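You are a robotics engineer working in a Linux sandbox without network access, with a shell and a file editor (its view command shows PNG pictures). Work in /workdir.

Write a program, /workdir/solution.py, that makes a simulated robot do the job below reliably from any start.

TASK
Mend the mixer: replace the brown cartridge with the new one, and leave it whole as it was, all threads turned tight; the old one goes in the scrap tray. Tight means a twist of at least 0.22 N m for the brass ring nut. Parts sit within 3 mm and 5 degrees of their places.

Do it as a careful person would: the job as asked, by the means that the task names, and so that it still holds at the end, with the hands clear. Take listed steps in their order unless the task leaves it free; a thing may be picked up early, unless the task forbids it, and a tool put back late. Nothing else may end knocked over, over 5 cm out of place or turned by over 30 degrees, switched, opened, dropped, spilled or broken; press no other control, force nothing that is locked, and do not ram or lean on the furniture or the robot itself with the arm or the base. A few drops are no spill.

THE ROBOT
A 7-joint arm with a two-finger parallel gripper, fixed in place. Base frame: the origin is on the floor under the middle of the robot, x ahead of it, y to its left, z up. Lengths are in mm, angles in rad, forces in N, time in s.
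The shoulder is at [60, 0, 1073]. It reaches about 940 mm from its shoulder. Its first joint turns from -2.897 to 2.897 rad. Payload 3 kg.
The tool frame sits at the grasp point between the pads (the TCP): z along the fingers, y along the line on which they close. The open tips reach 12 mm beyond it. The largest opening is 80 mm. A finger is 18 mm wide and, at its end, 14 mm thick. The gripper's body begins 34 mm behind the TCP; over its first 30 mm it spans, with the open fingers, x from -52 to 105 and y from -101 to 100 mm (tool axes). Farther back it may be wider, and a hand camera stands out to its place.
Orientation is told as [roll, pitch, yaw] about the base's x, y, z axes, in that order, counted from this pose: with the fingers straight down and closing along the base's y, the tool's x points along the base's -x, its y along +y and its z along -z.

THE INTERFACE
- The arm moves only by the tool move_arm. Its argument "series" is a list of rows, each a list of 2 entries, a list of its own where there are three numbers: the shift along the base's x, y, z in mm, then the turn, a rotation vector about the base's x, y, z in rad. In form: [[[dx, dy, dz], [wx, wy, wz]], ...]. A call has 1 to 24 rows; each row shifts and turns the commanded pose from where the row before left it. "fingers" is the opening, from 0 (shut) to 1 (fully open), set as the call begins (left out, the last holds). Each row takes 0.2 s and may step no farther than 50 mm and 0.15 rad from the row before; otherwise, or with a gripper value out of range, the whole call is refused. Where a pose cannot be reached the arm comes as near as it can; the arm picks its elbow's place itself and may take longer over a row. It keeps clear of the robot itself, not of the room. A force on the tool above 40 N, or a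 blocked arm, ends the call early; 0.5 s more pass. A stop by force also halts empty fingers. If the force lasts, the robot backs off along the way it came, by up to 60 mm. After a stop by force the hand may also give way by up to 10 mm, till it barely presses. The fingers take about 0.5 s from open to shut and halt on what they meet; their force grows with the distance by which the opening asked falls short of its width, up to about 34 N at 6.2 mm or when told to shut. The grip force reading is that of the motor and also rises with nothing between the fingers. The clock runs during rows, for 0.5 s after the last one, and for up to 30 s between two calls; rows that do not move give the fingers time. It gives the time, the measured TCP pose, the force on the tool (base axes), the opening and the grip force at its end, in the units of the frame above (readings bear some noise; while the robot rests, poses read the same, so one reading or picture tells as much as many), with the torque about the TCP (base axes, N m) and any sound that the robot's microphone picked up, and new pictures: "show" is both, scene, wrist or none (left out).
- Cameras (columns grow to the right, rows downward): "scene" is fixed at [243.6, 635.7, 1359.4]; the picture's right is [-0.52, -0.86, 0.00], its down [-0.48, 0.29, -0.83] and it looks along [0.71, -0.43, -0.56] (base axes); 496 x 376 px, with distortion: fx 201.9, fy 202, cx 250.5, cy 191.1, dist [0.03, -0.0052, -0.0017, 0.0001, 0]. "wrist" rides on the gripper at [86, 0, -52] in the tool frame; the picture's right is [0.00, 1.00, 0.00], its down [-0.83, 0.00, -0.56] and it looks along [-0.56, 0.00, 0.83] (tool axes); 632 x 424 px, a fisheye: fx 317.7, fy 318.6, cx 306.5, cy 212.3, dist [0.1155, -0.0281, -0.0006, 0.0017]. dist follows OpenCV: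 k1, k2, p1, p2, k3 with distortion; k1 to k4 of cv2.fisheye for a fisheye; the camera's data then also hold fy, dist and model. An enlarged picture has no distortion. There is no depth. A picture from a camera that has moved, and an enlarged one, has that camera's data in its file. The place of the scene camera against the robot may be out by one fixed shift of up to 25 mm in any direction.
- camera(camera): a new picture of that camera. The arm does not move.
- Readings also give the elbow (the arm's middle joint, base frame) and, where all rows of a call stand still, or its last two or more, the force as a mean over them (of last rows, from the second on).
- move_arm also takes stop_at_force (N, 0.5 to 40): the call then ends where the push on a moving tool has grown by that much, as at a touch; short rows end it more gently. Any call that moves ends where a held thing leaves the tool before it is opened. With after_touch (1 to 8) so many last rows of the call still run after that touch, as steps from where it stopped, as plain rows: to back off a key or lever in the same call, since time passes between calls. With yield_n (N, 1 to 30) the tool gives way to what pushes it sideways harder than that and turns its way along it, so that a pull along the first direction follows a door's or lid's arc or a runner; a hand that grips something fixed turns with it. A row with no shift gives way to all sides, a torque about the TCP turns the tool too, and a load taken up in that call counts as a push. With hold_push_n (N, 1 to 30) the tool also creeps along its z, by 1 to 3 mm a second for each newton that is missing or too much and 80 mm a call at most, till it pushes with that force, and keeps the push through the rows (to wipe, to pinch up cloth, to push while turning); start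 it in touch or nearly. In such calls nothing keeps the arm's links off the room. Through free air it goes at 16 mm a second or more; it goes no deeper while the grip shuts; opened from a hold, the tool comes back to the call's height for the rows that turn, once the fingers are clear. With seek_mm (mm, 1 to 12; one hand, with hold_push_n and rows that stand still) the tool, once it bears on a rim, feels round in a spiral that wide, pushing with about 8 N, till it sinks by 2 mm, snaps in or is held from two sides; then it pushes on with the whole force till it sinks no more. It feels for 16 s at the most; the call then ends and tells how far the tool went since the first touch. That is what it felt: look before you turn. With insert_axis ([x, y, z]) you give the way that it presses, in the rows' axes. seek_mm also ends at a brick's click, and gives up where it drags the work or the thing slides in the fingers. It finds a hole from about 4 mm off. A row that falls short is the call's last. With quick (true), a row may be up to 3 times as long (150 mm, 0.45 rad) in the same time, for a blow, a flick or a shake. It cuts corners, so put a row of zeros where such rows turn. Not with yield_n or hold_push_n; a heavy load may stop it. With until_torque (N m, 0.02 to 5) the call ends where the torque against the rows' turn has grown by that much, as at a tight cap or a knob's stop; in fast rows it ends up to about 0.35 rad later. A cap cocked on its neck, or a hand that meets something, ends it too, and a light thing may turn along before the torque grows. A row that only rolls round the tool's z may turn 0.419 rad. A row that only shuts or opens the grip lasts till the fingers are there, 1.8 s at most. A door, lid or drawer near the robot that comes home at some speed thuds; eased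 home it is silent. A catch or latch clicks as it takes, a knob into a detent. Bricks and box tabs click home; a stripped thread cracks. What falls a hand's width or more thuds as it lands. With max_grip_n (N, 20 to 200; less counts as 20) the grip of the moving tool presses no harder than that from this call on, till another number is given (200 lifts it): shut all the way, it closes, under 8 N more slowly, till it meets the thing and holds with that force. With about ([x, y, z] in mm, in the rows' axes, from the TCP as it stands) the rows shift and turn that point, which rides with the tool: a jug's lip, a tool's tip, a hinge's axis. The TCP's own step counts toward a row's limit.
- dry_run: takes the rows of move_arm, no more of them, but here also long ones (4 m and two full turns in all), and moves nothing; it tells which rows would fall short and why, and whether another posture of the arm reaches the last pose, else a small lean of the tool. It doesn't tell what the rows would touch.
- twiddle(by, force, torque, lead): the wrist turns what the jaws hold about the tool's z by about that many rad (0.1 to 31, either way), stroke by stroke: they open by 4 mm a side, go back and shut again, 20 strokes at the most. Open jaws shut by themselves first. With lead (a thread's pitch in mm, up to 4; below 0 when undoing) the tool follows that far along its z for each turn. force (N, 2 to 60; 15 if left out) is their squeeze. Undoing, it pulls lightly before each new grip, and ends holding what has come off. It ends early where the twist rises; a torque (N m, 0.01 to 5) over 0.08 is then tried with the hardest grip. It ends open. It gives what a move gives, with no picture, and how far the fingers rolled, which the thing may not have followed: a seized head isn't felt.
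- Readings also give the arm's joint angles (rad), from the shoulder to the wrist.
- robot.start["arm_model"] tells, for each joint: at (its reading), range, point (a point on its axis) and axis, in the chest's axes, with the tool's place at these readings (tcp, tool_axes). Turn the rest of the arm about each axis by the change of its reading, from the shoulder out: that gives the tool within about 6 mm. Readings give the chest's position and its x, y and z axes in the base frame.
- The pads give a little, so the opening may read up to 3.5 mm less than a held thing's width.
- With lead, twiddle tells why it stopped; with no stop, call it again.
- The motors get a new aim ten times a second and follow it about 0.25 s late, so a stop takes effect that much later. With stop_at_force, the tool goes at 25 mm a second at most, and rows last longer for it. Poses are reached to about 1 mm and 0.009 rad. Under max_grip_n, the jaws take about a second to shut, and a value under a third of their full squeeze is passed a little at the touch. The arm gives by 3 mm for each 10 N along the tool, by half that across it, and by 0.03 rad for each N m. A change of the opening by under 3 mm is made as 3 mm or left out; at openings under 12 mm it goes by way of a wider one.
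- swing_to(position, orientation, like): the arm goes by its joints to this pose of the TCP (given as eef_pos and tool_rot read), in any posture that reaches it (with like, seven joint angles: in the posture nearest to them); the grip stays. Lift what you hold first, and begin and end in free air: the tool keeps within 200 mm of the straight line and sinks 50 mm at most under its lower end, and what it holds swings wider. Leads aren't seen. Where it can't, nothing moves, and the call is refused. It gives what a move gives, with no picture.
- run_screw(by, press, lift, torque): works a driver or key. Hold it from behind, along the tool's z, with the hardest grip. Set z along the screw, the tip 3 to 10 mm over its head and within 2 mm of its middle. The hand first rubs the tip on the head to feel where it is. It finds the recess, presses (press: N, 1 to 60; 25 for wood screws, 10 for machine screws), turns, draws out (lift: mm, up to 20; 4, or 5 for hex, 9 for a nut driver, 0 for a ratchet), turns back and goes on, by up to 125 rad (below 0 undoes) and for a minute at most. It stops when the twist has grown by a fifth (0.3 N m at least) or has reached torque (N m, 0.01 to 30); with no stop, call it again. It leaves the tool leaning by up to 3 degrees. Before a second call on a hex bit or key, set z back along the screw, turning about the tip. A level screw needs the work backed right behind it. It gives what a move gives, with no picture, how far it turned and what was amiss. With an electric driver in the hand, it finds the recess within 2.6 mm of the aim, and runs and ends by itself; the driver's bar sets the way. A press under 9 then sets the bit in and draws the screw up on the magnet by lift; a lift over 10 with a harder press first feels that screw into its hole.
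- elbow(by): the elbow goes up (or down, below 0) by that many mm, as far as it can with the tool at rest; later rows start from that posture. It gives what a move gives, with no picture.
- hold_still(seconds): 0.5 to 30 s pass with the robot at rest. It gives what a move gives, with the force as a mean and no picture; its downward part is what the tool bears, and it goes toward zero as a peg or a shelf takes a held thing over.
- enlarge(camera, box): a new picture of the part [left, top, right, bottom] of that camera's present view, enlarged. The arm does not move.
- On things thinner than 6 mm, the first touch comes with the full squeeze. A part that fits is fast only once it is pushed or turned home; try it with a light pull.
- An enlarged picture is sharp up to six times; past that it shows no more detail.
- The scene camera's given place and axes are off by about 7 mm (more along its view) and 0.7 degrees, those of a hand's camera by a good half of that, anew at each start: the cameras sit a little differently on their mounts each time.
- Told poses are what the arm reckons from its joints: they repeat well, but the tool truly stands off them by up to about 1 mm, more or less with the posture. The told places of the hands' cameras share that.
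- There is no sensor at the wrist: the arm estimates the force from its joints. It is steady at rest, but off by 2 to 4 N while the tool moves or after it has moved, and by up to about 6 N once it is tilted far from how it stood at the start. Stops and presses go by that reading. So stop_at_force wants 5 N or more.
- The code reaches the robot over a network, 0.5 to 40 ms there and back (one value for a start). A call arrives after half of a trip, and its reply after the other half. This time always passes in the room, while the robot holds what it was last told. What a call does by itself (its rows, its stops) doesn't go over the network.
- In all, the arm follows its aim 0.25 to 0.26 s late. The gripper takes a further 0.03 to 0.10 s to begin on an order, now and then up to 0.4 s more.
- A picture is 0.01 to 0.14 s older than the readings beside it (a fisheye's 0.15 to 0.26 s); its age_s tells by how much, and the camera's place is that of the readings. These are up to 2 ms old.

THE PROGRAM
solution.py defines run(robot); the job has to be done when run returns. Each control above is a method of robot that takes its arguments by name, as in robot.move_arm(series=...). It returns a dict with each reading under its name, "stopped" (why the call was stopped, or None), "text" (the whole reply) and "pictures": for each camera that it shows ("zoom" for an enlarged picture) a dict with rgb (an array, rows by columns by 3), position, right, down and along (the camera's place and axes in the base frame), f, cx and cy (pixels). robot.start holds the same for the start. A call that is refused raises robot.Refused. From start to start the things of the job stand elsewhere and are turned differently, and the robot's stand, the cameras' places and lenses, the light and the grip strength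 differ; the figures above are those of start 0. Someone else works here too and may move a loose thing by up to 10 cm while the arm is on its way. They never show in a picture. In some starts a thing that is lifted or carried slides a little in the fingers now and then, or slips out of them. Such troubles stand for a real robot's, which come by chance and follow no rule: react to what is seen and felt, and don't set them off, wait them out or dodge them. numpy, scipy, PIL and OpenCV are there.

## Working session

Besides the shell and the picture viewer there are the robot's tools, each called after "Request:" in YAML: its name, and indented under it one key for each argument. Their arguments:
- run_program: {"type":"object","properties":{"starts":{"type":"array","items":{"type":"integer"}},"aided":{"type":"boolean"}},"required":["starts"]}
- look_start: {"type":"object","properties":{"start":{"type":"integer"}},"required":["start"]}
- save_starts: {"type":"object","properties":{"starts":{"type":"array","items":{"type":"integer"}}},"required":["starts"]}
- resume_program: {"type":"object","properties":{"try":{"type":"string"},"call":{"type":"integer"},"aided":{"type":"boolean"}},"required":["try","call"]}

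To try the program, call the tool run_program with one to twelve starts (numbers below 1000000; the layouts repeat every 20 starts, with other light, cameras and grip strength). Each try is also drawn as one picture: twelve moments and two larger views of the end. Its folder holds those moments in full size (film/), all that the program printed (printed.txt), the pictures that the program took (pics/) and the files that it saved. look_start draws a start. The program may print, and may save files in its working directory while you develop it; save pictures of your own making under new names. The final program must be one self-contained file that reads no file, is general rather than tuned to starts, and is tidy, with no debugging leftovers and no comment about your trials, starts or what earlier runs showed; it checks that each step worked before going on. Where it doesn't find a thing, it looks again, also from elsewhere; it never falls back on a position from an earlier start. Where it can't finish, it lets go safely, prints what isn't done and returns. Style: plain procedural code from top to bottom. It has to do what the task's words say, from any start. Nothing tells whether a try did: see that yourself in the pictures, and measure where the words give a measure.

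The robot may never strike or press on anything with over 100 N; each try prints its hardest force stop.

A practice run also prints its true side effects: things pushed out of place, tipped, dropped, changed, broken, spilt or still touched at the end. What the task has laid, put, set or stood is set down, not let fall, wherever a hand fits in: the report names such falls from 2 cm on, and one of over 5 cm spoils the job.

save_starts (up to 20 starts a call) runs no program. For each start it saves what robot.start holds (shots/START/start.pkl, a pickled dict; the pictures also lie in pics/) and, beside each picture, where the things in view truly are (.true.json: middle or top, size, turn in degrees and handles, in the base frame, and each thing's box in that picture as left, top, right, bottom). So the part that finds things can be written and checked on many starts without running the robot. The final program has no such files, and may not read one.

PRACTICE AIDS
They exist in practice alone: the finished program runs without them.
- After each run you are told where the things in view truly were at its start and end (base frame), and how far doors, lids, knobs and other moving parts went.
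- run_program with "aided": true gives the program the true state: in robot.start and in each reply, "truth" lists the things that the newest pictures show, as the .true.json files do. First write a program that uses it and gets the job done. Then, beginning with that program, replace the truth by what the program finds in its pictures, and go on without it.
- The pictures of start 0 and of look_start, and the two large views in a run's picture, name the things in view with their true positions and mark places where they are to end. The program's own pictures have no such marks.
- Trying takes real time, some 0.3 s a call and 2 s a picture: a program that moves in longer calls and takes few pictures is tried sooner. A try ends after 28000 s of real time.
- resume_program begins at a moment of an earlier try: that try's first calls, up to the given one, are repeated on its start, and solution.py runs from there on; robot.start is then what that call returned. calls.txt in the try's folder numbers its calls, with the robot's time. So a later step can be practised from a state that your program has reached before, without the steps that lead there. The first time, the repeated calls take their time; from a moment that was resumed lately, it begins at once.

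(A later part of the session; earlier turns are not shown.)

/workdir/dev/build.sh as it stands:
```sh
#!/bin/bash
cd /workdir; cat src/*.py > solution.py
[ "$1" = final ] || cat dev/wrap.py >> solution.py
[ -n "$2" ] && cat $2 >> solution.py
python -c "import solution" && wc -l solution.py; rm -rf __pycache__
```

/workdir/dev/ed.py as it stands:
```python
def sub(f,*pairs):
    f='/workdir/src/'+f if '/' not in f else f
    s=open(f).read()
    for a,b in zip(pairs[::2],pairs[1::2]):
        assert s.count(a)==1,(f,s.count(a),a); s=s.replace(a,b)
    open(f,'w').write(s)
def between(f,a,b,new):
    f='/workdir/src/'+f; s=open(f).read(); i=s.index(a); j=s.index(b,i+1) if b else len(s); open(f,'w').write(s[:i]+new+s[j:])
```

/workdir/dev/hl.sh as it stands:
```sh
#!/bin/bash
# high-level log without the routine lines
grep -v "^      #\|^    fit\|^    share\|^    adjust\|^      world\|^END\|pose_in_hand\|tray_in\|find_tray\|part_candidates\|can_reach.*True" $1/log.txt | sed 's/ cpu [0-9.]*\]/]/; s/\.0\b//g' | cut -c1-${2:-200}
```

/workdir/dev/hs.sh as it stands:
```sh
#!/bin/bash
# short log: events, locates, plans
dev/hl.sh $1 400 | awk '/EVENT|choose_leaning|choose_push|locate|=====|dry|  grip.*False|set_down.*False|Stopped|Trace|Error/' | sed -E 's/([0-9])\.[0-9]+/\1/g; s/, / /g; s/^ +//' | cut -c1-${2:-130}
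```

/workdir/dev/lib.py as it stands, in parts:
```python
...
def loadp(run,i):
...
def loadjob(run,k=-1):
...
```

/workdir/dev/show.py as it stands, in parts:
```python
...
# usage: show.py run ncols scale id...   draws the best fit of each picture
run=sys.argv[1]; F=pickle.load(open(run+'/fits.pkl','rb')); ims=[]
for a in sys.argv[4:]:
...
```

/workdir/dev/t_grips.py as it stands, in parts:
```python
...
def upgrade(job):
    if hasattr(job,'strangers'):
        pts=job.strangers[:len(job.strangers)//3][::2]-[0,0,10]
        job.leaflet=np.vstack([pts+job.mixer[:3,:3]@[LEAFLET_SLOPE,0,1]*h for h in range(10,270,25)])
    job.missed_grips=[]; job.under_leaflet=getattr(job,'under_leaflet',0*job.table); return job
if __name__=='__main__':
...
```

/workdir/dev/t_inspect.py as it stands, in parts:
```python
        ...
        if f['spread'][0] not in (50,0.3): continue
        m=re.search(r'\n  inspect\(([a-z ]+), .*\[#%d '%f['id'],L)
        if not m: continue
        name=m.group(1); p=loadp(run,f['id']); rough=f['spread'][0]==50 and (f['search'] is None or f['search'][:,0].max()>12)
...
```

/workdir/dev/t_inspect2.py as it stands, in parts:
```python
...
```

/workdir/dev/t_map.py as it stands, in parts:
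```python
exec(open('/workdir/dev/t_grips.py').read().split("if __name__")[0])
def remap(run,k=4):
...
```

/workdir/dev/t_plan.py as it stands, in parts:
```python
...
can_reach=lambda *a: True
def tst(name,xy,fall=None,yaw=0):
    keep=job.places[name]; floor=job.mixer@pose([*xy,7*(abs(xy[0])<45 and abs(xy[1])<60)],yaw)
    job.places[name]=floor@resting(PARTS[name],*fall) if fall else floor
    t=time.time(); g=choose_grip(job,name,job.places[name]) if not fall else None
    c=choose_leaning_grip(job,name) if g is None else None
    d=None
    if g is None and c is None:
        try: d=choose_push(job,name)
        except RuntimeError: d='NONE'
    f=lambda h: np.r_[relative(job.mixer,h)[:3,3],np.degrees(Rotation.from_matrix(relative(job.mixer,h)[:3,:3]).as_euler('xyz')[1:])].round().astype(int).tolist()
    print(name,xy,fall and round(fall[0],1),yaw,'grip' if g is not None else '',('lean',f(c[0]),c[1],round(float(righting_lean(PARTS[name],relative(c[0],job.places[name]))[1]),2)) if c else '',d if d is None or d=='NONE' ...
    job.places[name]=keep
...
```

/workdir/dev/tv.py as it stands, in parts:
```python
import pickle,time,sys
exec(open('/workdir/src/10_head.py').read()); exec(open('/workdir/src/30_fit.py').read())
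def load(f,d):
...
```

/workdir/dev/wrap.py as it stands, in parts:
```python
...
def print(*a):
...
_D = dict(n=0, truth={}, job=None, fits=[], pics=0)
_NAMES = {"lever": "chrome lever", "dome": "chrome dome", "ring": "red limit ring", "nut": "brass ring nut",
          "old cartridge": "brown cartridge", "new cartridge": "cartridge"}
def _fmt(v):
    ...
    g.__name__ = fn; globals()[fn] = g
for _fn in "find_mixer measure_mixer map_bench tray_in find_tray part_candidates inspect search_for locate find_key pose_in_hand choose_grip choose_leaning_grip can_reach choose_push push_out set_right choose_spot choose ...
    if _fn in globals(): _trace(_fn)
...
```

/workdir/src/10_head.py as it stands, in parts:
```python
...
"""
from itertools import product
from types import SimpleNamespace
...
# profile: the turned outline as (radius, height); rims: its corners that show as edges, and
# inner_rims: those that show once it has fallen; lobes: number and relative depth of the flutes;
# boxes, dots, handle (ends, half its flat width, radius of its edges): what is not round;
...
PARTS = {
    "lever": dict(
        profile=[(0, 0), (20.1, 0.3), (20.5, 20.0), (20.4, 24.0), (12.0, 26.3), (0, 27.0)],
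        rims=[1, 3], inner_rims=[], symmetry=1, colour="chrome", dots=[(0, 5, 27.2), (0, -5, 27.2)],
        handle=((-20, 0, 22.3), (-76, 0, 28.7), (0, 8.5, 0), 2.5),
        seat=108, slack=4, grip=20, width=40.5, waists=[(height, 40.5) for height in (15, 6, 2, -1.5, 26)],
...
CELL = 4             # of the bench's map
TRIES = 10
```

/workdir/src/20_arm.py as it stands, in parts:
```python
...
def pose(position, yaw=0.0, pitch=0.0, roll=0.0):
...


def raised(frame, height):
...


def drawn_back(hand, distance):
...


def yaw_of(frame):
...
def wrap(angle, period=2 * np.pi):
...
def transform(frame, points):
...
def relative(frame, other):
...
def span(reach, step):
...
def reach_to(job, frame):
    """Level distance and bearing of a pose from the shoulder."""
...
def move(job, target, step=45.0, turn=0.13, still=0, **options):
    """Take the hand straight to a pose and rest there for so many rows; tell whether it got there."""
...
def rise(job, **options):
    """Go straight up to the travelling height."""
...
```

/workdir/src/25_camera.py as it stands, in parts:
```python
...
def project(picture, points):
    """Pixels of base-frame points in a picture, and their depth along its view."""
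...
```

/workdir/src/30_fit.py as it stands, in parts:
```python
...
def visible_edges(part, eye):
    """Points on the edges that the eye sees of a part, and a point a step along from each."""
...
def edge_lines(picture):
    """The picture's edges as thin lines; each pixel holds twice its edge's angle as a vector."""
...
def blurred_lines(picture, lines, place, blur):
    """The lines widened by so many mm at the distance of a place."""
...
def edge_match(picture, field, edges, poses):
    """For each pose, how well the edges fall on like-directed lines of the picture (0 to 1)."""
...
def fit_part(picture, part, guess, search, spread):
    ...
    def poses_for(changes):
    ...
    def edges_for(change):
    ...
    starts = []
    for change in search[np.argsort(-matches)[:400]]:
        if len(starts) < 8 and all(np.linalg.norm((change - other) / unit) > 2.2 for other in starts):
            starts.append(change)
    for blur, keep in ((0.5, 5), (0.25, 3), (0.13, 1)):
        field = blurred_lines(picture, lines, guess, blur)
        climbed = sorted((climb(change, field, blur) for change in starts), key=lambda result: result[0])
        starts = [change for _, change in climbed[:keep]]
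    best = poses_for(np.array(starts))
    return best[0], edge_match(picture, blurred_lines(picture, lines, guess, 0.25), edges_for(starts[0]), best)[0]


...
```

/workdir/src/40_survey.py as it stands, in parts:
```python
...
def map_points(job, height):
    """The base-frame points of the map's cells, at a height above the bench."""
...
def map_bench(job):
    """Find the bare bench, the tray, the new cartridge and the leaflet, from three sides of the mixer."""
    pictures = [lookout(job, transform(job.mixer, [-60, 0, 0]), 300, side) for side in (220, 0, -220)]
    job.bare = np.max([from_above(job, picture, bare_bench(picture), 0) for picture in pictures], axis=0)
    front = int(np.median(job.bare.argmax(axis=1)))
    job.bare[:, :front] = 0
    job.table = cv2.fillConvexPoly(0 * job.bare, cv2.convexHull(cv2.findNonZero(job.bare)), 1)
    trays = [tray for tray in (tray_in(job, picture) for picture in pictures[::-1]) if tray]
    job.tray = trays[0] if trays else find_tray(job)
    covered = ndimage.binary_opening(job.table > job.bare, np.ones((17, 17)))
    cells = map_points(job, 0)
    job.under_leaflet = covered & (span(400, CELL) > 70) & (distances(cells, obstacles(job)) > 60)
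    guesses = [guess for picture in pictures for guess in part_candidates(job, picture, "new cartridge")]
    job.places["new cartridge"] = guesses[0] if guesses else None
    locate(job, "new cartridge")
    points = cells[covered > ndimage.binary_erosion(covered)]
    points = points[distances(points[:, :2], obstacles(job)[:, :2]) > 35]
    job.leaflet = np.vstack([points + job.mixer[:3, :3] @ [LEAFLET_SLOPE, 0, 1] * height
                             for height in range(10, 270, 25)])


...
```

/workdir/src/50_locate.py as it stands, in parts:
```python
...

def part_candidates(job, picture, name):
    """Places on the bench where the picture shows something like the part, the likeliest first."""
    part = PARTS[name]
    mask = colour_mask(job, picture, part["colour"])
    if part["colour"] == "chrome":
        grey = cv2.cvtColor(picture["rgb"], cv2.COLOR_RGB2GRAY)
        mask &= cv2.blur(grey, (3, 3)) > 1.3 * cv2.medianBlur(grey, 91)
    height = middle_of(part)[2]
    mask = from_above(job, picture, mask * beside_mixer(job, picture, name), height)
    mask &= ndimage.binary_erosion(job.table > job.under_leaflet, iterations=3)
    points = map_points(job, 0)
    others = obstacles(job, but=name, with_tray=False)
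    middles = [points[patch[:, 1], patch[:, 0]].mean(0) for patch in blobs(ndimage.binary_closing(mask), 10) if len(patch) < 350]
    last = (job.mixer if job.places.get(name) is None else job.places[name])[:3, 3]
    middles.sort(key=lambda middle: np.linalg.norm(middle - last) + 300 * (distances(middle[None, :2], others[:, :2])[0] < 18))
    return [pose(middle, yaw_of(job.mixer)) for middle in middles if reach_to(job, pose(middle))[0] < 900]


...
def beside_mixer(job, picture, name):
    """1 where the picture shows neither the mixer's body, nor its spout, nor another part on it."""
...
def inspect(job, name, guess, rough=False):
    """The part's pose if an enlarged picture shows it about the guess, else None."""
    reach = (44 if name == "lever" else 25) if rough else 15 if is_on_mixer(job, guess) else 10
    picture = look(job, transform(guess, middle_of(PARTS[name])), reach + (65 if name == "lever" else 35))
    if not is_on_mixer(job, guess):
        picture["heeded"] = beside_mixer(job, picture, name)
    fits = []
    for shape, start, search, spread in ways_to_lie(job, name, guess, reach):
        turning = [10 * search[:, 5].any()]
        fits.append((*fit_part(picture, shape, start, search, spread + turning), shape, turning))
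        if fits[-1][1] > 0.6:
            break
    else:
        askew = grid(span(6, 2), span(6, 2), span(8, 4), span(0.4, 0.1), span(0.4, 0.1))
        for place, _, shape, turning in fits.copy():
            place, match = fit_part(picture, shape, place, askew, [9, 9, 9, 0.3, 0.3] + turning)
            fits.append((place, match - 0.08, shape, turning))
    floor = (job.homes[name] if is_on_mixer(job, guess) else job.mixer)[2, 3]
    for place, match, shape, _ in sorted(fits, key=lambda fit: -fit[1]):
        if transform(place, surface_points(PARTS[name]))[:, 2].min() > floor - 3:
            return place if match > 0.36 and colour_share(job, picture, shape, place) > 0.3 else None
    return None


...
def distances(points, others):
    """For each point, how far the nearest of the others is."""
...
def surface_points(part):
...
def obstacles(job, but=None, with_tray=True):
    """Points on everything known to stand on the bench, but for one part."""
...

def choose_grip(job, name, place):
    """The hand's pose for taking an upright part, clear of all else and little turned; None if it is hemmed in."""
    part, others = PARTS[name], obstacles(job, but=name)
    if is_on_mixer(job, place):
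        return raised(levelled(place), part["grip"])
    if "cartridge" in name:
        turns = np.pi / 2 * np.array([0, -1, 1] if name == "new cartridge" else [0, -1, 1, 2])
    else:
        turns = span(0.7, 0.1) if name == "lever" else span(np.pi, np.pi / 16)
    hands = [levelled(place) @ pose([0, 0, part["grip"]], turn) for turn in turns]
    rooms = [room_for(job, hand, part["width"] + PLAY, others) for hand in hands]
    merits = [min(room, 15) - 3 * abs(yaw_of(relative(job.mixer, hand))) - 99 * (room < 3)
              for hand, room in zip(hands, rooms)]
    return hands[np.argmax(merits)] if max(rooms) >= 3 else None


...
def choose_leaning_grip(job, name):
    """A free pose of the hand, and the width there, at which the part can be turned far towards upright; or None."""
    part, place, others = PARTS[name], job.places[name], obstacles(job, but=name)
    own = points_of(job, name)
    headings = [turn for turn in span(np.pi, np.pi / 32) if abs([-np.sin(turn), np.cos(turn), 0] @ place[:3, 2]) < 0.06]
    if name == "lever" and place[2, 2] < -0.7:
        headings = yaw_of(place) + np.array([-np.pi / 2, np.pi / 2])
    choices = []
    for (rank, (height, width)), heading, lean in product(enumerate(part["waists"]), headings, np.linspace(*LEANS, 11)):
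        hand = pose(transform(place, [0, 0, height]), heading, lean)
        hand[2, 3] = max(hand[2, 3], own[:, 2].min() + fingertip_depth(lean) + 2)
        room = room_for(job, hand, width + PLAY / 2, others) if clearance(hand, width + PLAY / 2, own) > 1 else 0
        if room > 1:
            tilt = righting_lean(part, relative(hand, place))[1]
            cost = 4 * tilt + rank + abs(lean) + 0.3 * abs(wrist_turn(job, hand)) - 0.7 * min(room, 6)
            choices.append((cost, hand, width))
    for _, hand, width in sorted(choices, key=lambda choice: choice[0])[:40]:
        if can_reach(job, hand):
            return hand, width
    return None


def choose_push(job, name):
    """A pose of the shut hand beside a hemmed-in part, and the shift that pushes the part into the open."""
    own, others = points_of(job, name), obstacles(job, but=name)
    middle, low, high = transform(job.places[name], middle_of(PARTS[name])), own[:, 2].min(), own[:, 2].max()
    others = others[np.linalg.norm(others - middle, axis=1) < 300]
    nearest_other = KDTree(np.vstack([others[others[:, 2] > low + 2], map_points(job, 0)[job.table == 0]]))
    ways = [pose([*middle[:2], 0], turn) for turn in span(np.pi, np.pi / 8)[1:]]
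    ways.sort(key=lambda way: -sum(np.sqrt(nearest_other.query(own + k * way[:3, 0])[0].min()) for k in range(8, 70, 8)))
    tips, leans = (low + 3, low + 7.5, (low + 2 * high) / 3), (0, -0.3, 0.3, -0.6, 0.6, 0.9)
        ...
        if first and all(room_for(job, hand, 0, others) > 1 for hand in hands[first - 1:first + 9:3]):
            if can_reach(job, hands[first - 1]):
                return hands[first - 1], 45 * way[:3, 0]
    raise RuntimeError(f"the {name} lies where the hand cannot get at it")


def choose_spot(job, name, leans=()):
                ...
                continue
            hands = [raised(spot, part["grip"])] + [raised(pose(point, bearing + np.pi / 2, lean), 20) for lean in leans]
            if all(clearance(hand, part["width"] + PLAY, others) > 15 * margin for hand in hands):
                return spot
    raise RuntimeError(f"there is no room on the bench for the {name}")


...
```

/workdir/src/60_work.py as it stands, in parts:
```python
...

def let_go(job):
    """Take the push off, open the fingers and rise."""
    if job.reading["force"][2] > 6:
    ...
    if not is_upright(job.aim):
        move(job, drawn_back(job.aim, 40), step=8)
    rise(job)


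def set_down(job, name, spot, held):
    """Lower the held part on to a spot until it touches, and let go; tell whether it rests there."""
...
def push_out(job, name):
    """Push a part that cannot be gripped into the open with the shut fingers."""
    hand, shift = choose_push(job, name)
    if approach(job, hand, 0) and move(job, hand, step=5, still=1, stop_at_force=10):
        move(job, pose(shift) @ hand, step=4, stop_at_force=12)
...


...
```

```bash
cd /workdir && dev/hs.sh runs/029_start49 | awk '/EVENT/{f=1} f' | head -60; grep -B6 -A2 "EVENT.*force" runs/029_start49/log.txt | grep -v "fit p" | sed -E 's/, / /g; s/^ +//' | cut -c1-220
```

```text
EVENT 40 DROP left the tool lever [-104.  -46.] 74
locate(lever) -> <[-106 -34 6] [-0 -20 4]> TRUE [-109 -34 -23] yaw 3 tilt 24 [#45]
choose_leaning_grip(lever) -> (<[-115 -34 31] [0 -0 11]> 40) [#46]
locate(lever) -> <[1 369 0] [0 0 91]> TRUE [1 369 -0] yaw 91 tilt 0 [#63]
===== take_off dome
===== take_off ring
locate(ring) -> <[0 0 92] [-0 -0 0]> TRUE [-0 0 91] yaw 0 tilt 0 [#78]
EVENT 89 DROP left the tool ring [-78. -38.] 74
locate(ring) -> <[-77 -37 0] [0 0 -0]> TRUE [-77 -37 -0] yaw 0 tilt 0 [#92]
===== take_off nut
===== scrap old cartridge
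EVENT 151 stopped in row 1: the force on the tool passed its limit at 53 N (the  <[-1 73 68] [-0 0 0]>
EVENT 153 DROP left the tool old cartridge [-2. 50.] 69
locate(old cartridge) -> <[1 50 6] [0 0 0]> TRUE [0 50 4] yaw -1 tilt 0 [#163]
locate(old cartridge) -> <[-110 -254 4] [0 0 -134]> TRUE [-111 -254 3] yaw -135 tilt 0 [#188]
===== put_on new cartridge
locate(new cartridge) -> <[-40 232 0] [0 0 0]> TRUE [-42 232 -0] yaw 27 tilt 0 [#191]
EVENT 208 DROP left the tool new cartridge [-58.  36.] 75
locate(new cartridge) -> <[-57 36 3] [-0 -9 -0]> TRUE [-64 36 -0] yaw -3 tilt 10 [#213]
choose_leaning_grip(new cartridge) -> (<[-69 36 74] [0 -0 -16]> 12) [#214]
locate(new cartridge) -> <[-63 50 2] [-1 -6 0]> TRUE [-68 51 -0] yaw -26 tilt 6 [#226]
choose_leaning_grip(new cartridge) -> (<[-69 52 63] [0 -0 -22]> 12) [#227]
locate(new cartridge) -> <[0 144 0] [0 0 102]> TRUE [-0 144 -0] yaw 79 tilt 0 [#242]
locate(new cartridge) -> <[0 -0 58] [-0 0 -0]> TRUE [-0 0 57] yaw 0 tilt 0 [#281]
===== put_on nut
locate(nut) -> <[-127 256 0] [0 0 0]> TRUE [-128 256 -0] yaw -49 tilt 0 [#284]
EVENT 295 DROP left the tool nut [-69. -42.] 74
locate(nut) -> <[-93 -28 6] [-13 -6 3]> TRUE [-95 -26 -1] yaw -50 tilt 15 [#300]
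locate(ring) -> <[-87 -39 0] [0 0 1]> TRUE [-87 -39 -0] yaw 1 tilt 0 [#303]
choose_leaning_grip(nut) -> None [#303]
choose_push(nut) -> (<[-54 -40 33] [0 -17 45]> [-31 -31 -0]) [#304]
locate(nut) -> <[-123 -15 4] [-8 -9 6]> TRUE [-126 -14 -2] yaw -65 tilt 13 [#318]
locate(ring) -> <[-95 -37 0] [0 0 23]> TRUE [-95 -37 -0] yaw 1 tilt 0 [#321]
choose_leaning_grip(nut) -> None [#321]
choose_push(nut) -> (<[-93 -46 29] [0 0 45]> [-45 0 0]) [#322]
locate(nut) -> <[-132 -8 0] [0 0 6]> TRUE [-133 -8 -0] yaw -67 tilt 0 [#332]
locate(ring) -> <[-98 -34 0] [0 0 23]> TRUE [-99 -33 -0] yaw 1 tilt 0 [#335]
choose_leaning_grip(nut) -> (<[-132 -8 17] [-0 -26 -11]> 47) [#336]
locate(nut) -> <[64 192 0] [0 0 102]> TRUE [63 191 -0] yaw 29 tilt 0 [#355]
locate(nut) -> <[0 0 75] [0 0 0]> TRUE [-0 0 75] yaw 28 tilt 0 [#429]
===== put_on ring
locate(ring) -> <[-98 -34 0] [0 0 0]> TRUE [-99 -33 -0] yaw 1 tilt 0 [#432]
choose_leaning_grip(ring) -> (<[-98 -34 17] [0 43 -112]> 32) [#433]
locate(ring) -> <[1 145 0] [0 0 -166]> TRUE [0 145 -0] yaw -166 tilt 0 [#453]
locate(ring) -> <[1 0 91] [-0 0 -0]> TRUE [0 0 91] yaw 179 tilt 0 [#469]
===== put_on dome
locate(dome) -> <[-128 143 0] [0 0 0]> TRUE [-129 143 -0] yaw 0 tilt 0 [#472]
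locate(dome) -> <[0 0 74] [0 0 0]> TRUE [-0 0 73] yaw 0 tilt 0 [#496]
===== put_on lever
locate(lever) -> <[1 368 0] [0 0 91]> TRUE [1 369 -0] yaw 91 tilt 0 [#499]
locate(lever) -> <[1 0 107] [-0 -1 -0]> TRUE [-0 0 107] yaw 0 tilt 0 [#522]
grip(old cartridge <[0.0 -0.0 118.0] [0.0 0.0 0.0]> 9.90) -> True [#146 cpu 0.0]
#147 t311.6 d[0.0 0.0 28.0] w0.00  <[-0.7 0.3 145.5] [0.1 0.2 0.1]> F [-0.5 -2.2 -1.8] Tz -0.29 o 10.1 38.7  
#148 t312.3 d[0.0 0.0 19.0] w0.00  <[-0.9 0.5 164.0] [0.1 0.3 0.1]> F [-0.9 0.0 -2.8] Tz -0.16 o 10.1 38.9  
pick_up(old cartridge) -> 0.00 [#148 cpu 0.0]
#149 t313.6 d[-36.9 33.9 0.0] w-0.00  <[-3.1 50.2 164.4] [0.1 0.2 0.1]> F [0.6 0.8 -2.2] Tz -0.14 o 10.1 39.5  
#150 t318.4 d[0.8 0.6 -95.4] w-0.00 {'stop_at_force': 15} <[-2.1 49.8 68.7] [-0.1 -0.2 0.1]> F [0.7 -1.5 -0.8] Tz 0.02 o 10.1 38.7  
EVENT 151 stopped in row 1: the force on the tool passed its limit at 53 N (the  <[-1.0 73.3 68.5] [-0.6 0.0 0.1]>
#151 t319.4 d[0 0 0] w0.00 {'fingers': 1.0} <[-1.0 73.3 68.5] [-0.6 0.0 0.1]> F [-0.9 -1.4 -1.0] Tz -0.06 o 61.7 0.0 STOP stopped in row 1: the force on the tool passed its limit at 53 N (the readings are from af 
#152 t320.9 d[0.0 0.0 96.5] w0.00  <[-1.1 73.9 165.1] [-0.3 0.0 0.4]> F [2.4 -1.7 -1.2] Tz -0.27 o 61.7 0.0  
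```

```bash
cd /workdir && python - <<'EOF'
import sys; sys.path.insert(0,'dev')
from ed import *
sub('10_head.py','TRIES = 10','TRIES = 20','from itertools import product','from itertools import islice, product')
sub('50_locate.py','''def part_candidates(job''','''def is_by_leaflet(job, place):
    return distances(place[None, :2, 3], job.under_leaflet)[0] < 10


def part_candidates(job''',
'''    mask &= ndimage.binary_erosion(job.table > job.under_leaflet, iterations=3)
''','''    mask &= ndimage.binary_erosion(job.table, iterations=3)
''',
'''    return [pose(middle, yaw_of(job.mixer)) for middle in middles if reach_to(job, pose(middle))[0] < 900]
''','''    places = [pose(middle, yaw_of(job.mixer)) for middle in middles]
    return [place for place in places if reach_to(job, place)[0] < 900 and not is_by_leaflet(job, place)]
''',
'''        if transform(place, surface_points(PARTS[name]))[:, 2].min() > floor - 3:
''','''        if transform(place, surface_points(PARTS[name]))[:, 2].min() > floor - 3 and not is_by_leaflet(job, place):
''',
'''    for _, hand, width in sorted(choices, key=lambda choice: choice[0])[:40]:
        if can_reach(job, hand):
            return hand, width
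    return None
''','''    return first_in_reach(job, [choice[1:] for choice in sorted(choices, key=lambda choice: choice[0])])
''',
'''def choose_grip(job''','''def first_in_reach(job, choices):
    """The first of the choices, each led by a pose of the hand, at which the arm can stand; or None."""
    near = (choice for choice in choices if reach_to(job, drawn_back(choice[0], 210))[0] < 830)
    return next((choice for choice in islice(near, 80) if can_reach(job, choice[0])), None)


def choose_grip(job''',
'''def choose_push(job, name):
    """A pose of the shut hand beside a hemmed-in part, and the shift that pushes the part into the open."""''','''def free_pushes(job, name):
    """Poses of the shut hand beside a hemmed-in part, each with the shift that pushes the part towards the open."""''',
'''            if can_reach(job, hands[first - 1]):
                return hands[first - 1], 45 * way[:3, 0]
    raise RuntimeError(f"the {name} lies where the hand cannot get at it")
''','''            yield hands[first - 1], 45 * way[:3, 0]
''',
'''            hands = [raised(spot, part["grip"])] + [raised(pose(point, bearing + np.pi / 2, lean), 20) for lean in leans]
''','''            hands = [raised(spot, part["grip"])]
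            hands += [pose(point, bearing + np.pi / 2) @ pose([back * np.sign(lean), 0, 20], 0, lean)
                      for lean in leans for back in (0, 40)]
''')
sub('40_survey.py','''    job.under_leaflet = covered & (span(400, CELL) > 70) & (distances(cells, obstacles(job)) > 60)
''','''    job.under_leaflet = cells[covered & (span(400, CELL) > 70) & (distances(cells, obstacles(job)) > 60), :2]
''')
sub('60_work.py','''    hand, shift = choose_push(job, name)
''','''    choice = first_in_reach(job, free_pushes(job, name))
    if choice is None:
        raise RuntimeError(f"the {name} lies where the hand cannot get at it")
    hand, shift = choice
''',
'''def let_go(job):
    """Take the push off, open the fingers and rise."""''','''def let_go(job, level=False):
    """Take the push off, open the fingers and rise; leaning fingers first draw back along themselves, or level."""''',
'''        move(job, drawn_back(job.aim, 40), step=8)
    rise(job)


def set_down''','''        way = job.aim[:3, 2] * [1, 1, not level]
        move(job, pose(40 * way / np.linalg.norm(way)) @ job.aim, step=5)
    rise(job)


def set_down''',
'''    let_go(job)
    return rests''','''    let_go(job, level=name == "lever")
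    return rests''')
sub('/workdir/dev/wrap.py','choose_push push_out','first_in_reach push_out')
s=open('dev/hs.sh').read().replace('choose_leaning|choose_push','first_in_reach|push_out'); open('dev/hs.sh','w').write(s)
s=open('dev/t_grips.py').read().replace("job.under_leaflet=getattr(job,'under_leaflet',0*job.table)","u=getattr(job,'under_leaflet',None); job.under_leaflet=np.zeros((1,2)) if u is None else u if u.shape[1]==2 else map_points(job,0)[u,:2]"); open('dev/t_grips.py','w').write(s)
s=open('dev/t_plan.py').read().replace("""        try: d=choose_push(job,name)
        except RuntimeError: d='NONE'""","        d=first_in_reach(job,free_pushes(job,name)) or 'NONE'"); open('dev/t_plan.py','w').write(s)
EOF
cat > /tmp/t3.py <<'EOF'
exec(open("/workdir/dev/t_map.py").read().rsplit("\nif __name__",1)[0])
job=upgrade(loadjob('runs/029_start48',0))
U=transform(np.linalg.inv(job.mixer),np.c_[job.under_leaflet,0*job.under_leaflet[:,0]])
for y in (0,60,120,150,200): print(y, U[abs(U[:,1]-y)<3,0].min() if (abs(U[:,1]-y)<3).any() else None)
for p in ((147,147),(186,120)): print(is_by_leaflet(job,job.mixer@pose([*p,0])))
print(distances(np.zeros((1,2)),np.empty((0,2))))
EOF
python /tmp/t3.py; python dev/show.py runs/029_start48 3 0.7 55n 57 59
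```

```text
0 136.0000000000001
60 168.0
120 164.0
150 164.0
200 264.0000000000001
False
True
[inf]
```

View /tmp/m.png

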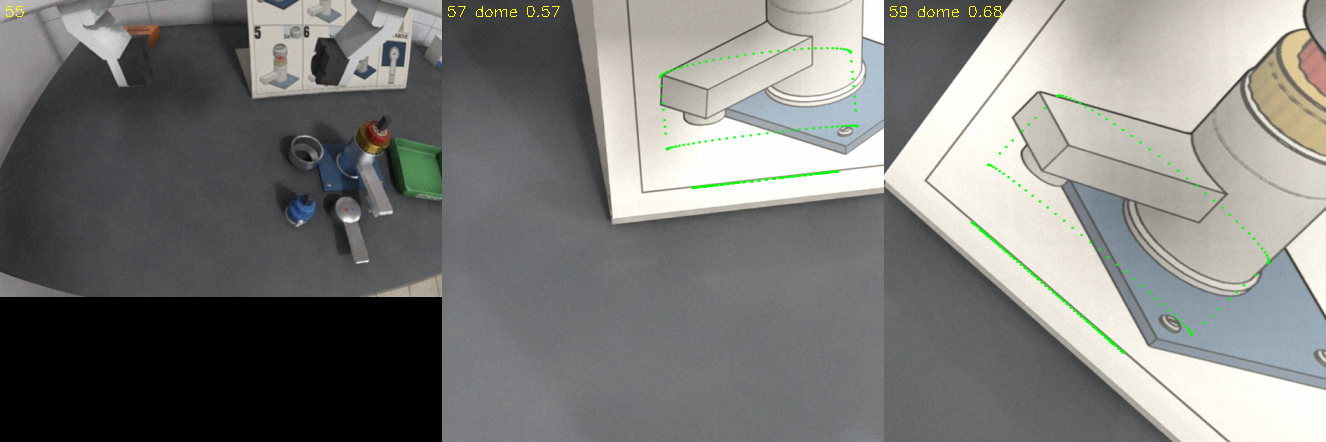

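```bash
cd /workdir && python - <<'EOF'
import sys; sys.path.insert(0,'dev')
from ed import *
sub('30_fit.py','''    best = poses_for(np.array(starts))
    return best[0], edge_match(picture, blurred_lines(picture, lines, guess, 0.25), edges_for(starts[0]), best)[0]
''','''    best, edges = poses_for(np.array(starts)), edges_for(starts[0])
    pixels, depth = project(picture, transform(best[0], edges[0]))
    distinct = np.unique(np.round(pixels * depth.mean() / picture["f"]), axis=0, return_index=True)[1]
    return best[0], edge_match(picture, blurred_lines(picture, lines, guess, 0.25), edges[:, distinct], best)[0]
''')
EOF
cat > dev/t_score.py <<'EOF'
exec(open("/workdir/dev/t_map.py").read().rsplit("\nif __name__",1)[0])
N={"lever": "chrome lever", "dome": "chrome dome", "ring": "red limit ring", "nut": "brass ring nut","old cartridge": "brown cartridge", "new cartridge": "cartridge"}
rows=[]
for run in sorted(sum((glob.glob(a) for a in sys.argv[1:]),[])):
    F=pickle.load(open(run+'/fits.pkl','rb')); L=open(run+'/log.txt').read(); job=upgrade(loadjob(run,0))
    for i in sorted({f['id'] for f in F}):
        m=re.search(r'\n  inspect\(([a-z ]+), .*\[#%d '%i,L)
        if not m: continue
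        name=m.group(1); p=loadp(run,i); t=p['truth'].get(N[name]); fs=[f for f in F if f['id']==i]
        if fs[0]['spread'][0]==0.3: continue
        p['heeded']=beside_mixer(job,p,name); lines=edge_lines(p); best=None
        for k,f in enumerate(fs):
            T=f['place']; part=PARTS[name]; fallen=k%(len(part['falls'])+1)>0
            sh=dict(part,boxes=[],rims=part['rims']+(part['inner_rims'] if fallen else []))
            e=visible_edges(sh,relative(T,p['frame'])[:3,3]); px,d=project(p,transform(T,e[0])); u=np.unique(np.round(px*d.mean()/p['f']),axis=0,return_index=True)[1]
            fld=blurred_lines(p,lines,T,.25); pen=0.08*(f['spread'][0]==9)
            if transform(T,surface_points(part))[:,2].min()<job.mixer[2,3]-3: continue
            a,b=edge_match(p,fld,e,T[None])[0]-pen,edge_match(p,fld,e[:,u],T[None])[0]-pen
            S=transform(T,surface_points(part)); 
            ok=t is not None and np.linalg.norm((S.min(0)+S.max(0))/2-t['centre'])<9 and (abs(np.degrees(np.arccos(np.clip(T[2,2],-1,1)))-t['tilt'])<15 or name=='ring' and abs(180-np.degrees(np.arccos(np.clip(T[2,2],-1,1)))-t['tilt'])<15)
            rows.append((run[5:],i,name,bool(ok),round(float(a),2),round(float(b),2),t and t['tilt']))
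best={}
for r in rows:
    k=r[:4]
    if k not in best or r[5]>best[k][5]: best[k]=r
tr=sorted((r for r in best.values() if r[3]),key=lambda r:r[5]); fa=sorted((r for r in best.values() if not r[3] and r[:3]+(True,) not in best),key=lambda r:-max(r[4:6]))
print(len(tr),'true; lowest'); [print(' ',r) for r in tr[:14]]; print('mean',np.mean([r[4] for r in tr]),np.mean([r[5] for r in tr]))
print(len(fa),'false; highest'); [print(' ',r) for r in fa[:18]]
EOF
OMP_NUM_THREADS=1 python dev/t_score.py 'runs/027_*' 'runs/028_*' 'runs/029_*'
```

```text
226 true; lowest
  ('027_start43', 428, 'lever', True, 0.2, 0.15, 24)
  ('028_start50', 82, 'lever', True, 0.15, 0.17, 87)
  ('028_start50', 183, 'lever', True, 0.27, 0.28, 87)
  ('028_start50', 181, 'lever', True, 0.27, 0.29, 87)
  ('028_start50', 86, 'lever', True, 0.28, 0.3, 87)
  ('028_start50', 92, 'lever', True, 0.28, 0.3, 87)
  ('028_start50', 185, 'lever', True, 0.29, 0.3, 87)
  ('028_start50', 96, 'lever', True, 0.27, 0.31, 87)
  ('028_start50', 169, 'lever', True, 0.28, 0.31, 87)
  ('029_start49', 159, 'old cartridge', True, 0.34, 0.34, 0)
  ('027_start44', 637, 'lever', True, 0.33, 0.38, 87)
  ('027_start44', 673, 'lever', True, 0.39, 0.38, 174)
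  ('027_start44', 688, 'lever', True, 0.37, 0.38, 174)
  ('027_start44', 699, 'lever', True, 0.38, 0.38, 174)
mean 0.572920353982301 0.5822566371681416
118 false; highest
  ('027_start44', 140, 'nut', False, 0.76, 0.75, None)
  ('027_start44', 138, 'nut', False, 0.72, 0.71, None)
  ('027_start43', 424, 'lever', False, 0.42, 0.38, 24)
  ('028_start50', 189, 'lever', False, 0.42, 0.42, 87)
  ('027_start43', 416, 'lever', False, 0.41, 0.34, 24)
  ('027_start45', 69, 'lever', False, 0.34, 0.37, 0)
  ('027_start43', 426, 'lever', False, 0.36, 0.3, 24)
  ('029_start48', 59, 'dome', False, 0.32, 0.34, 166)
  ('027_start45', 33, 'new cartridge', False, 0.33, 0.31, 0)
  ('028_start50', 193, 'lever', False, 0.32, 0.3, 87)
  ('029_start47', 92, 'ring', False, 0.31, 0.29, 0)
  ('027_start43', 349, 'dome', False, 0.3, 0.27, 90)
  ('028_start50', 114, 'lever', False, 0.3, 0.3, 87)
  ('027_start44', 35, 'new cartridge', False, 0.29, 0.27, 0)
  ('028_start50', 177, 'lever', False, 0.26, 0.29, 87)
  ('028_start50', 88, 'lever', False, 0.27, 0.28, 87)
  ('027_start45', 65, 'lever', False, 0.27, 0.26, 0)
  ('027_start45', 89, 'lever', False, 0.24, 0.27, 0)
```

```bash
cd /workdir && cat > /tmp/t3.py <<'EOF'
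exec(open("/workdir/dev/t_map.py").read().rsplit("\nif __name__",1)[0])
run='runs/029_start48'; job=upgrade(loadjob(run,0)); F=pickle.load(open(run+'/fits.pkl','rb'))
for i in (57,59):
  p=loadp(run,i); h=beside_mixer(job,p,'dome'); print(h.mean()); lines=edge_lines(p); part=PARTS['dome']
  for f in [f for f in F if f['id']==i][-2:]:
    T=f['place']; sh=dict(part,rims=part['rims']+part['inner_rims'])
    e=visible_edges(sh,relative(T,p['frame'])[:3,3]); px,d=project(p,transform(T,e[0])); u=np.unique(np.round(px*d.mean()/p['f']),axis=0,return_index=True)[1]
    fld=blurred_lines(p,lines,T,.25); print(i,round(f['match'],2),e.shape,len(u),edge_match(p,fld,e,T[None]),edge_match(p,fld,e[:,u],T[None]),transform(T,surface_points(part))[:,2].min()-job.mixer[2,3])
EOF
python /tmp/t3.py; OMP_NUM_THREADS=1 python dev/t_inspect2.py runs/029_start49 "old cartridge" 159 163;  python dev/show.py runs/029_start49 3 0.7 156 159 163
```

```text
1.0
57 0.49 (2, 412, 3) 176 [0.49421218] [0.25707437] 3.976672322625973
57 0.57 (2, 412, 3) 180 [0.56991188] [0.32290006] 3.411254441137089
1.0
59 0.67 (2, 411, 3) 184 [0.67256768] [0.40248528] -0.07132939632754187
59 0.68 (2, 411, 3) 181 [0.6764962] [0.41729344] 3.319714705543106
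159 old cartridge [-1. 73.] old False new [0.35, 0.16, 0.38, 0.22] [] False 3
163 old cartridge [ 3. 50.] old True new [0.48, 0.18, 0.43, 0.16] [0.79] ([1.22, 50.24, 6.0], [0.0, 0.0, 0.0]) 3
```

```bash
cd /workdir && dev/build.sh dev dev/x_drop2.py
```

```text
1395 solution.py
```

Request:
run_program:
  starts: [50,48,51,52,53,54]
  aided: true

```text
start 50: the program ran to its end; ended at 1000 s after 501 calls; force stops 0; side effects: none; picture: runs/030_start50/film.png
truly, at the start (base frame, mm): cartridge middle [472.0, 125.0, 774.0], turned -96.0 degrees; chrome dome middle [627.0, -150.0, 830.0], turned -90.0 degrees; chrome lever middle [599.0, -150.0, 864.0], turned -90.0 degrees; scrap tray top [611.0, -376.0, 744.0], turned -85.0 degrees; scrap tray middle [611.0, -376.0, 753.0], turned -85.0 degrees
truly, at the end (base frame, mm): chrome dome middle [627.0, -150.0, 830.0], turned 127.0 degrees; chrome lever middle [599.0, -150.0, 864.0], turned -89.0 degrees; brown cartridge middle [613.0, -376.0, 778.0], turned -35.0 degrees; scrap tray top [611.0, -376.0, 744.0], turned -85.0 degrees; tap leaflet middle [873.0, -243.0, 873.0], turned -83.0 degrees; scrap tray middle [611.0, -376.0, 753.0], turned -85.0 degrees
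The mixer is mended and the old cartridge is in the scrap tray.

start 48: the program ran to its end; ended at 367 s after 143 calls; force stops 0; side effects: none; picture: runs/030_start48/film.png
truly, at the start (base frame, mm): cartridge middle [522.0, 395.0, 774.0], turned 125.0 degrees; chrome dome middle [655.0, 373.0, 830.0], turned -45.0 degrees; chrome lever middle [636.0, 353.0, 864.0], turned -45.0 degrees; scrap tray top [749.0, 248.0, 744.0], turned -58.0 degrees
truly, at the end (base frame, mm): cartridge middle [522.0, 395.0, 774.0], turned 125.0 degrees; red limit ring middle [655.0, 373.0, 837.0], turned -45.0 degrees; chrome dome middle [655.0, 373.0, 830.0], turned -45.0 degrees; chrome lever middle [290.0, 662.0, 757.0], turned 169.0 degrees; brown cartridge middle [656.0, 374.0, 832.0], turned -45.0 degrees; scrap tray top [749.0, 248.0, 744.0], turned -58.0 degrees
obot))
         ~~~~^^^^^^^^^^^^^^^
  File "solution.py", line 1273, in run
    step(job, name)
    ~~~~^^^^^^^^^^^
  File "solution.py", line 1331, in g
    t = _tm.process_time(); r = f(*a, **k)
                                ~^^^^^^^^^
  File "solution.py", line 1211, in take_off
    yaw = pick_up(job, name)
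  File "solution.py", line 1331, in g
    t = _tm.process_time(); r = f(*a, **k)
                                ~^^^^^^^^^
  File "solution.py", line 1085, in pick_up
    set_right(job, name)
    ~~~~~~~~~^^^^^^^^^^^
  File "solution.py", line 1331, in g
    t = _tm.process_time(); r = f(*a, **k)
                                ~^^^^^^^^^
  File "solution.py", line 1054, in set_right
    push_out(job, name)
    ~~~~~~~~^^^^^^^^^^^
  File "solution.py", line 1331, in g
    t = _tm.process_time(); r = f(*a, **k)
                                ~^^^^^^^^^
  File "solution.py", line 1037, in push_out
    choice = first_in_reach(job, free_pushes(job, name))
  File "solution.py", line 1331, in g
    t = _tm.process_time(); r = f(*a, **k)
                                ~^^^^^^^^^
  File "solution.py", line 873, in first_in_reach
    return next((choice for choice in islice(near, 80) if can_reach(job, choice[0])), None)
  File "solution.py", line 873, in <genexpr>
    return next((choice for choice in islice(near, 80) if can_reach(job, choice[0])), None)
                                      ~~~~~~^^^^^^^^^^
  File "solution.py", line 872, in <genexpr>
    near = (choice for choice in choices if reach_to(job, drawn_back(choice[0], 210))[0] < 830)
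                                 ^^^^^^^
  File "solution.py", line 936, in free_pushes
    if tip > high - 2 or room_for(job, midway, 0, others) < 1:
                         ~~~~~~~~^^^^^^^^^^^^^^^^^^^^^^^^
  File "solution.py", line 867, in room_for
    return clearance(hand, opening, others) if -1.95 < wrist_turn(job, hand) < 3.5 and not missed else -99
           ~~~~~~~~~^^^^^^^^^^^^^^^^^^^^^^^
  File "solution.py", line 854, in clearance
    return (np.linalg.norm(gaps.clip(0), axis=2) + gaps.max(axis=2).clip(None, 0)).min()
           ~~~~~~~~~~~~~~~~~~~~~~~~~~~~~~~~~~~~~~~~~~~~~~~~~~~~~~~~~~~~~~~~~~~~~~~~~~~^^
    return umr_minimum(a, axis, None, out, keepdims, initial, where)
ValueError: zero-size array to reduction operation minimum which has no identity

start 51: the program ran to its end; ended at 754 s after 377 calls; force stops 0; side effects: none; picture: runs/030_start51/film.png
truly, at the start (base frame, mm): cartridge middle [291.0, 324.0, 774.0], turned -35.0 degrees; chrome dome middle [479.0, 337.0, 830.0], turned -45.0 degrees; chrome lever middle [459.0, 318.0, 864.0], turned -45.0 degrees; scrap tray top [558.0, 179.0, 744.0], turned -51.0 degrees; scrap tray middle [558.0, 179.0, 753.0], turned -51.0 degrees
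truly, at the end (base frame, mm): cartridge middle [480.0, 339.0, 832.0], turned -45.0 degrees; red limit ring middle [454.0, 281.0, 748.0], turned -1.0 degrees; brass ring nut middle [479.0, 337.0, 824.0], turned -100.0 degrees; chrome dome middle [377.0, 439.0, 756.0], turned -45.0 degrees; chrome lever middle [408.0, 201.0, 756.0], turned -53.0 degrees; brown cartridge middle [559.0, 179.0, 778.0], turned -70.0 degrees; scrap tray top [558.0, 179.0, 744.0], turned -51.0 degrees; scrap tray middle [558.0, 179.0, 753.0], turned -51.0 degrees; tap leaflet middle [574.0, 567.0, 873.0], turned -24.0 degrees
Stopped because the ring lies where the hand cannot get at it. Not done: put on the ring, put on the dome, put on the lever.

start 52: the program ran to its end; ended at 956 s after 497 calls; force stops 0; side effects: none; picture: runs/030_start52/film.png
truly, at the start (base frame, mm): cartridge middle [633.0, -64.0, 774.0], turned -168.0 degrees; chrome dome middle [677.0, -300.0, 830.0], turned -90.0 degrees; chrome lever middle [649.0, -300.0, 864.0], turned -90.0 degrees; scrap tray top [729.0, -513.0, 744.0], turned -110.0 degrees
truly, at the end (base frame, mm): chrome dome middle [677.0, -300.0, 830.0], turned 57.0 degrees; chrome lever middle [649.0, -300.0, 864.0], turned -90.0 degrees; brown cartridge middle [708.0, -498.0, 778.0], turned -128.0 degrees; scrap tray top [729.0, -513.0, 744.0], turned -110.0 degrees; scrap tray middle [729.0, -513.0, 753.0], turned -110.0 degrees; tap leaflet middle [963.0, -349.0, 873.0], turned -85.0 degrees
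The mixer is mended and the old cartridge is in the scrap tray.

start 53: the program ran to its end; ended at 981 s after 385 calls; force stops 1, the hardest at 44 N; side effects: none; picture: runs/030_start53/film.png
truly, at the start (base frame, mm): cartridge middle [428.0, 503.0, 774.0], turned -136.0 degrees; chrome dome middle [549.0, 267.0, 830.0], turned -45.0 degrees; chrome lever middle [530.0, 247.0, 864.0], turned -45.0 degrees; scrap tray top [638.0, 95.0, 744.0], turned -74.0 degrees
truly, at the end (base frame, mm): cartridge middle [428.0, 503.0, 774.0], turned -136.0 degrees; red limit ring middle [549.0, 267.0, 837.0], turned -45.0 degrees; brass ring nut middle [549.0, 267.0, 824.0], turned -45.0 degrees; chrome dome middle [554.0, 173.0, 767.0], turned 4.0 degrees; chrome lever middle [497.0, 149.0, 756.0], turned -45.0 degrees; brown cartridge middle [550.0, 268.0, 832.0], turned -45.0 degrees; scrap tray top [638.0, 95.0, 744.0], turned -74.0 degrees; scrap tray middle [638.0, 95.0, 753.0], turned -74.0 degrees; tap leaflet middle [812.0, 357.0, 873.0], turned -55.0 degrees
Stopped because the dome does not come off. Not done: take off the dome, take off the ring, take off the nut, scrap the old cartridge, put on the new cartridge, put on the nut, put on the ring, put on the dome, put on the lever.

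start 54: the program ran to its end; ended at 917 s after 473 calls; force stops 0; side effects: none; picture: runs/030_start54/film.png
truly, at the start (base frame, mm): cartridge middle [469.0, 107.0, 774.0], turned 127.0 degrees; chrome dome middle [514.0, 231.0, 830.0], turned -45.0 degrees; chrome lever middle [494.0, 212.0, 864.0], turned -45.0 degrees; scrap tray top [649.0, 124.0, 744.0], turned -43.0 degrees
truly, at the end (base frame, mm): chrome dome middle [514.0, 231.0, 830.0], turned -45.0 degrees; chrome lever middle [494.0, 212.0, 864.0], turned -45.0 degrees; brown cartridge middle [649.0, 123.0, 778.0], turned -78.0 degrees; scrap tray top [649.0, 124.0, 744.0], turned -43.0 degrees; scrap tray middle [649.0, 124.0, 753.0], turned -43.0 degrees; tap leaflet middle [691.0, 418.0, 873.0], turned -26.0 degrees
The mixer is mended and the old cartridge is in the scrap tray.
```

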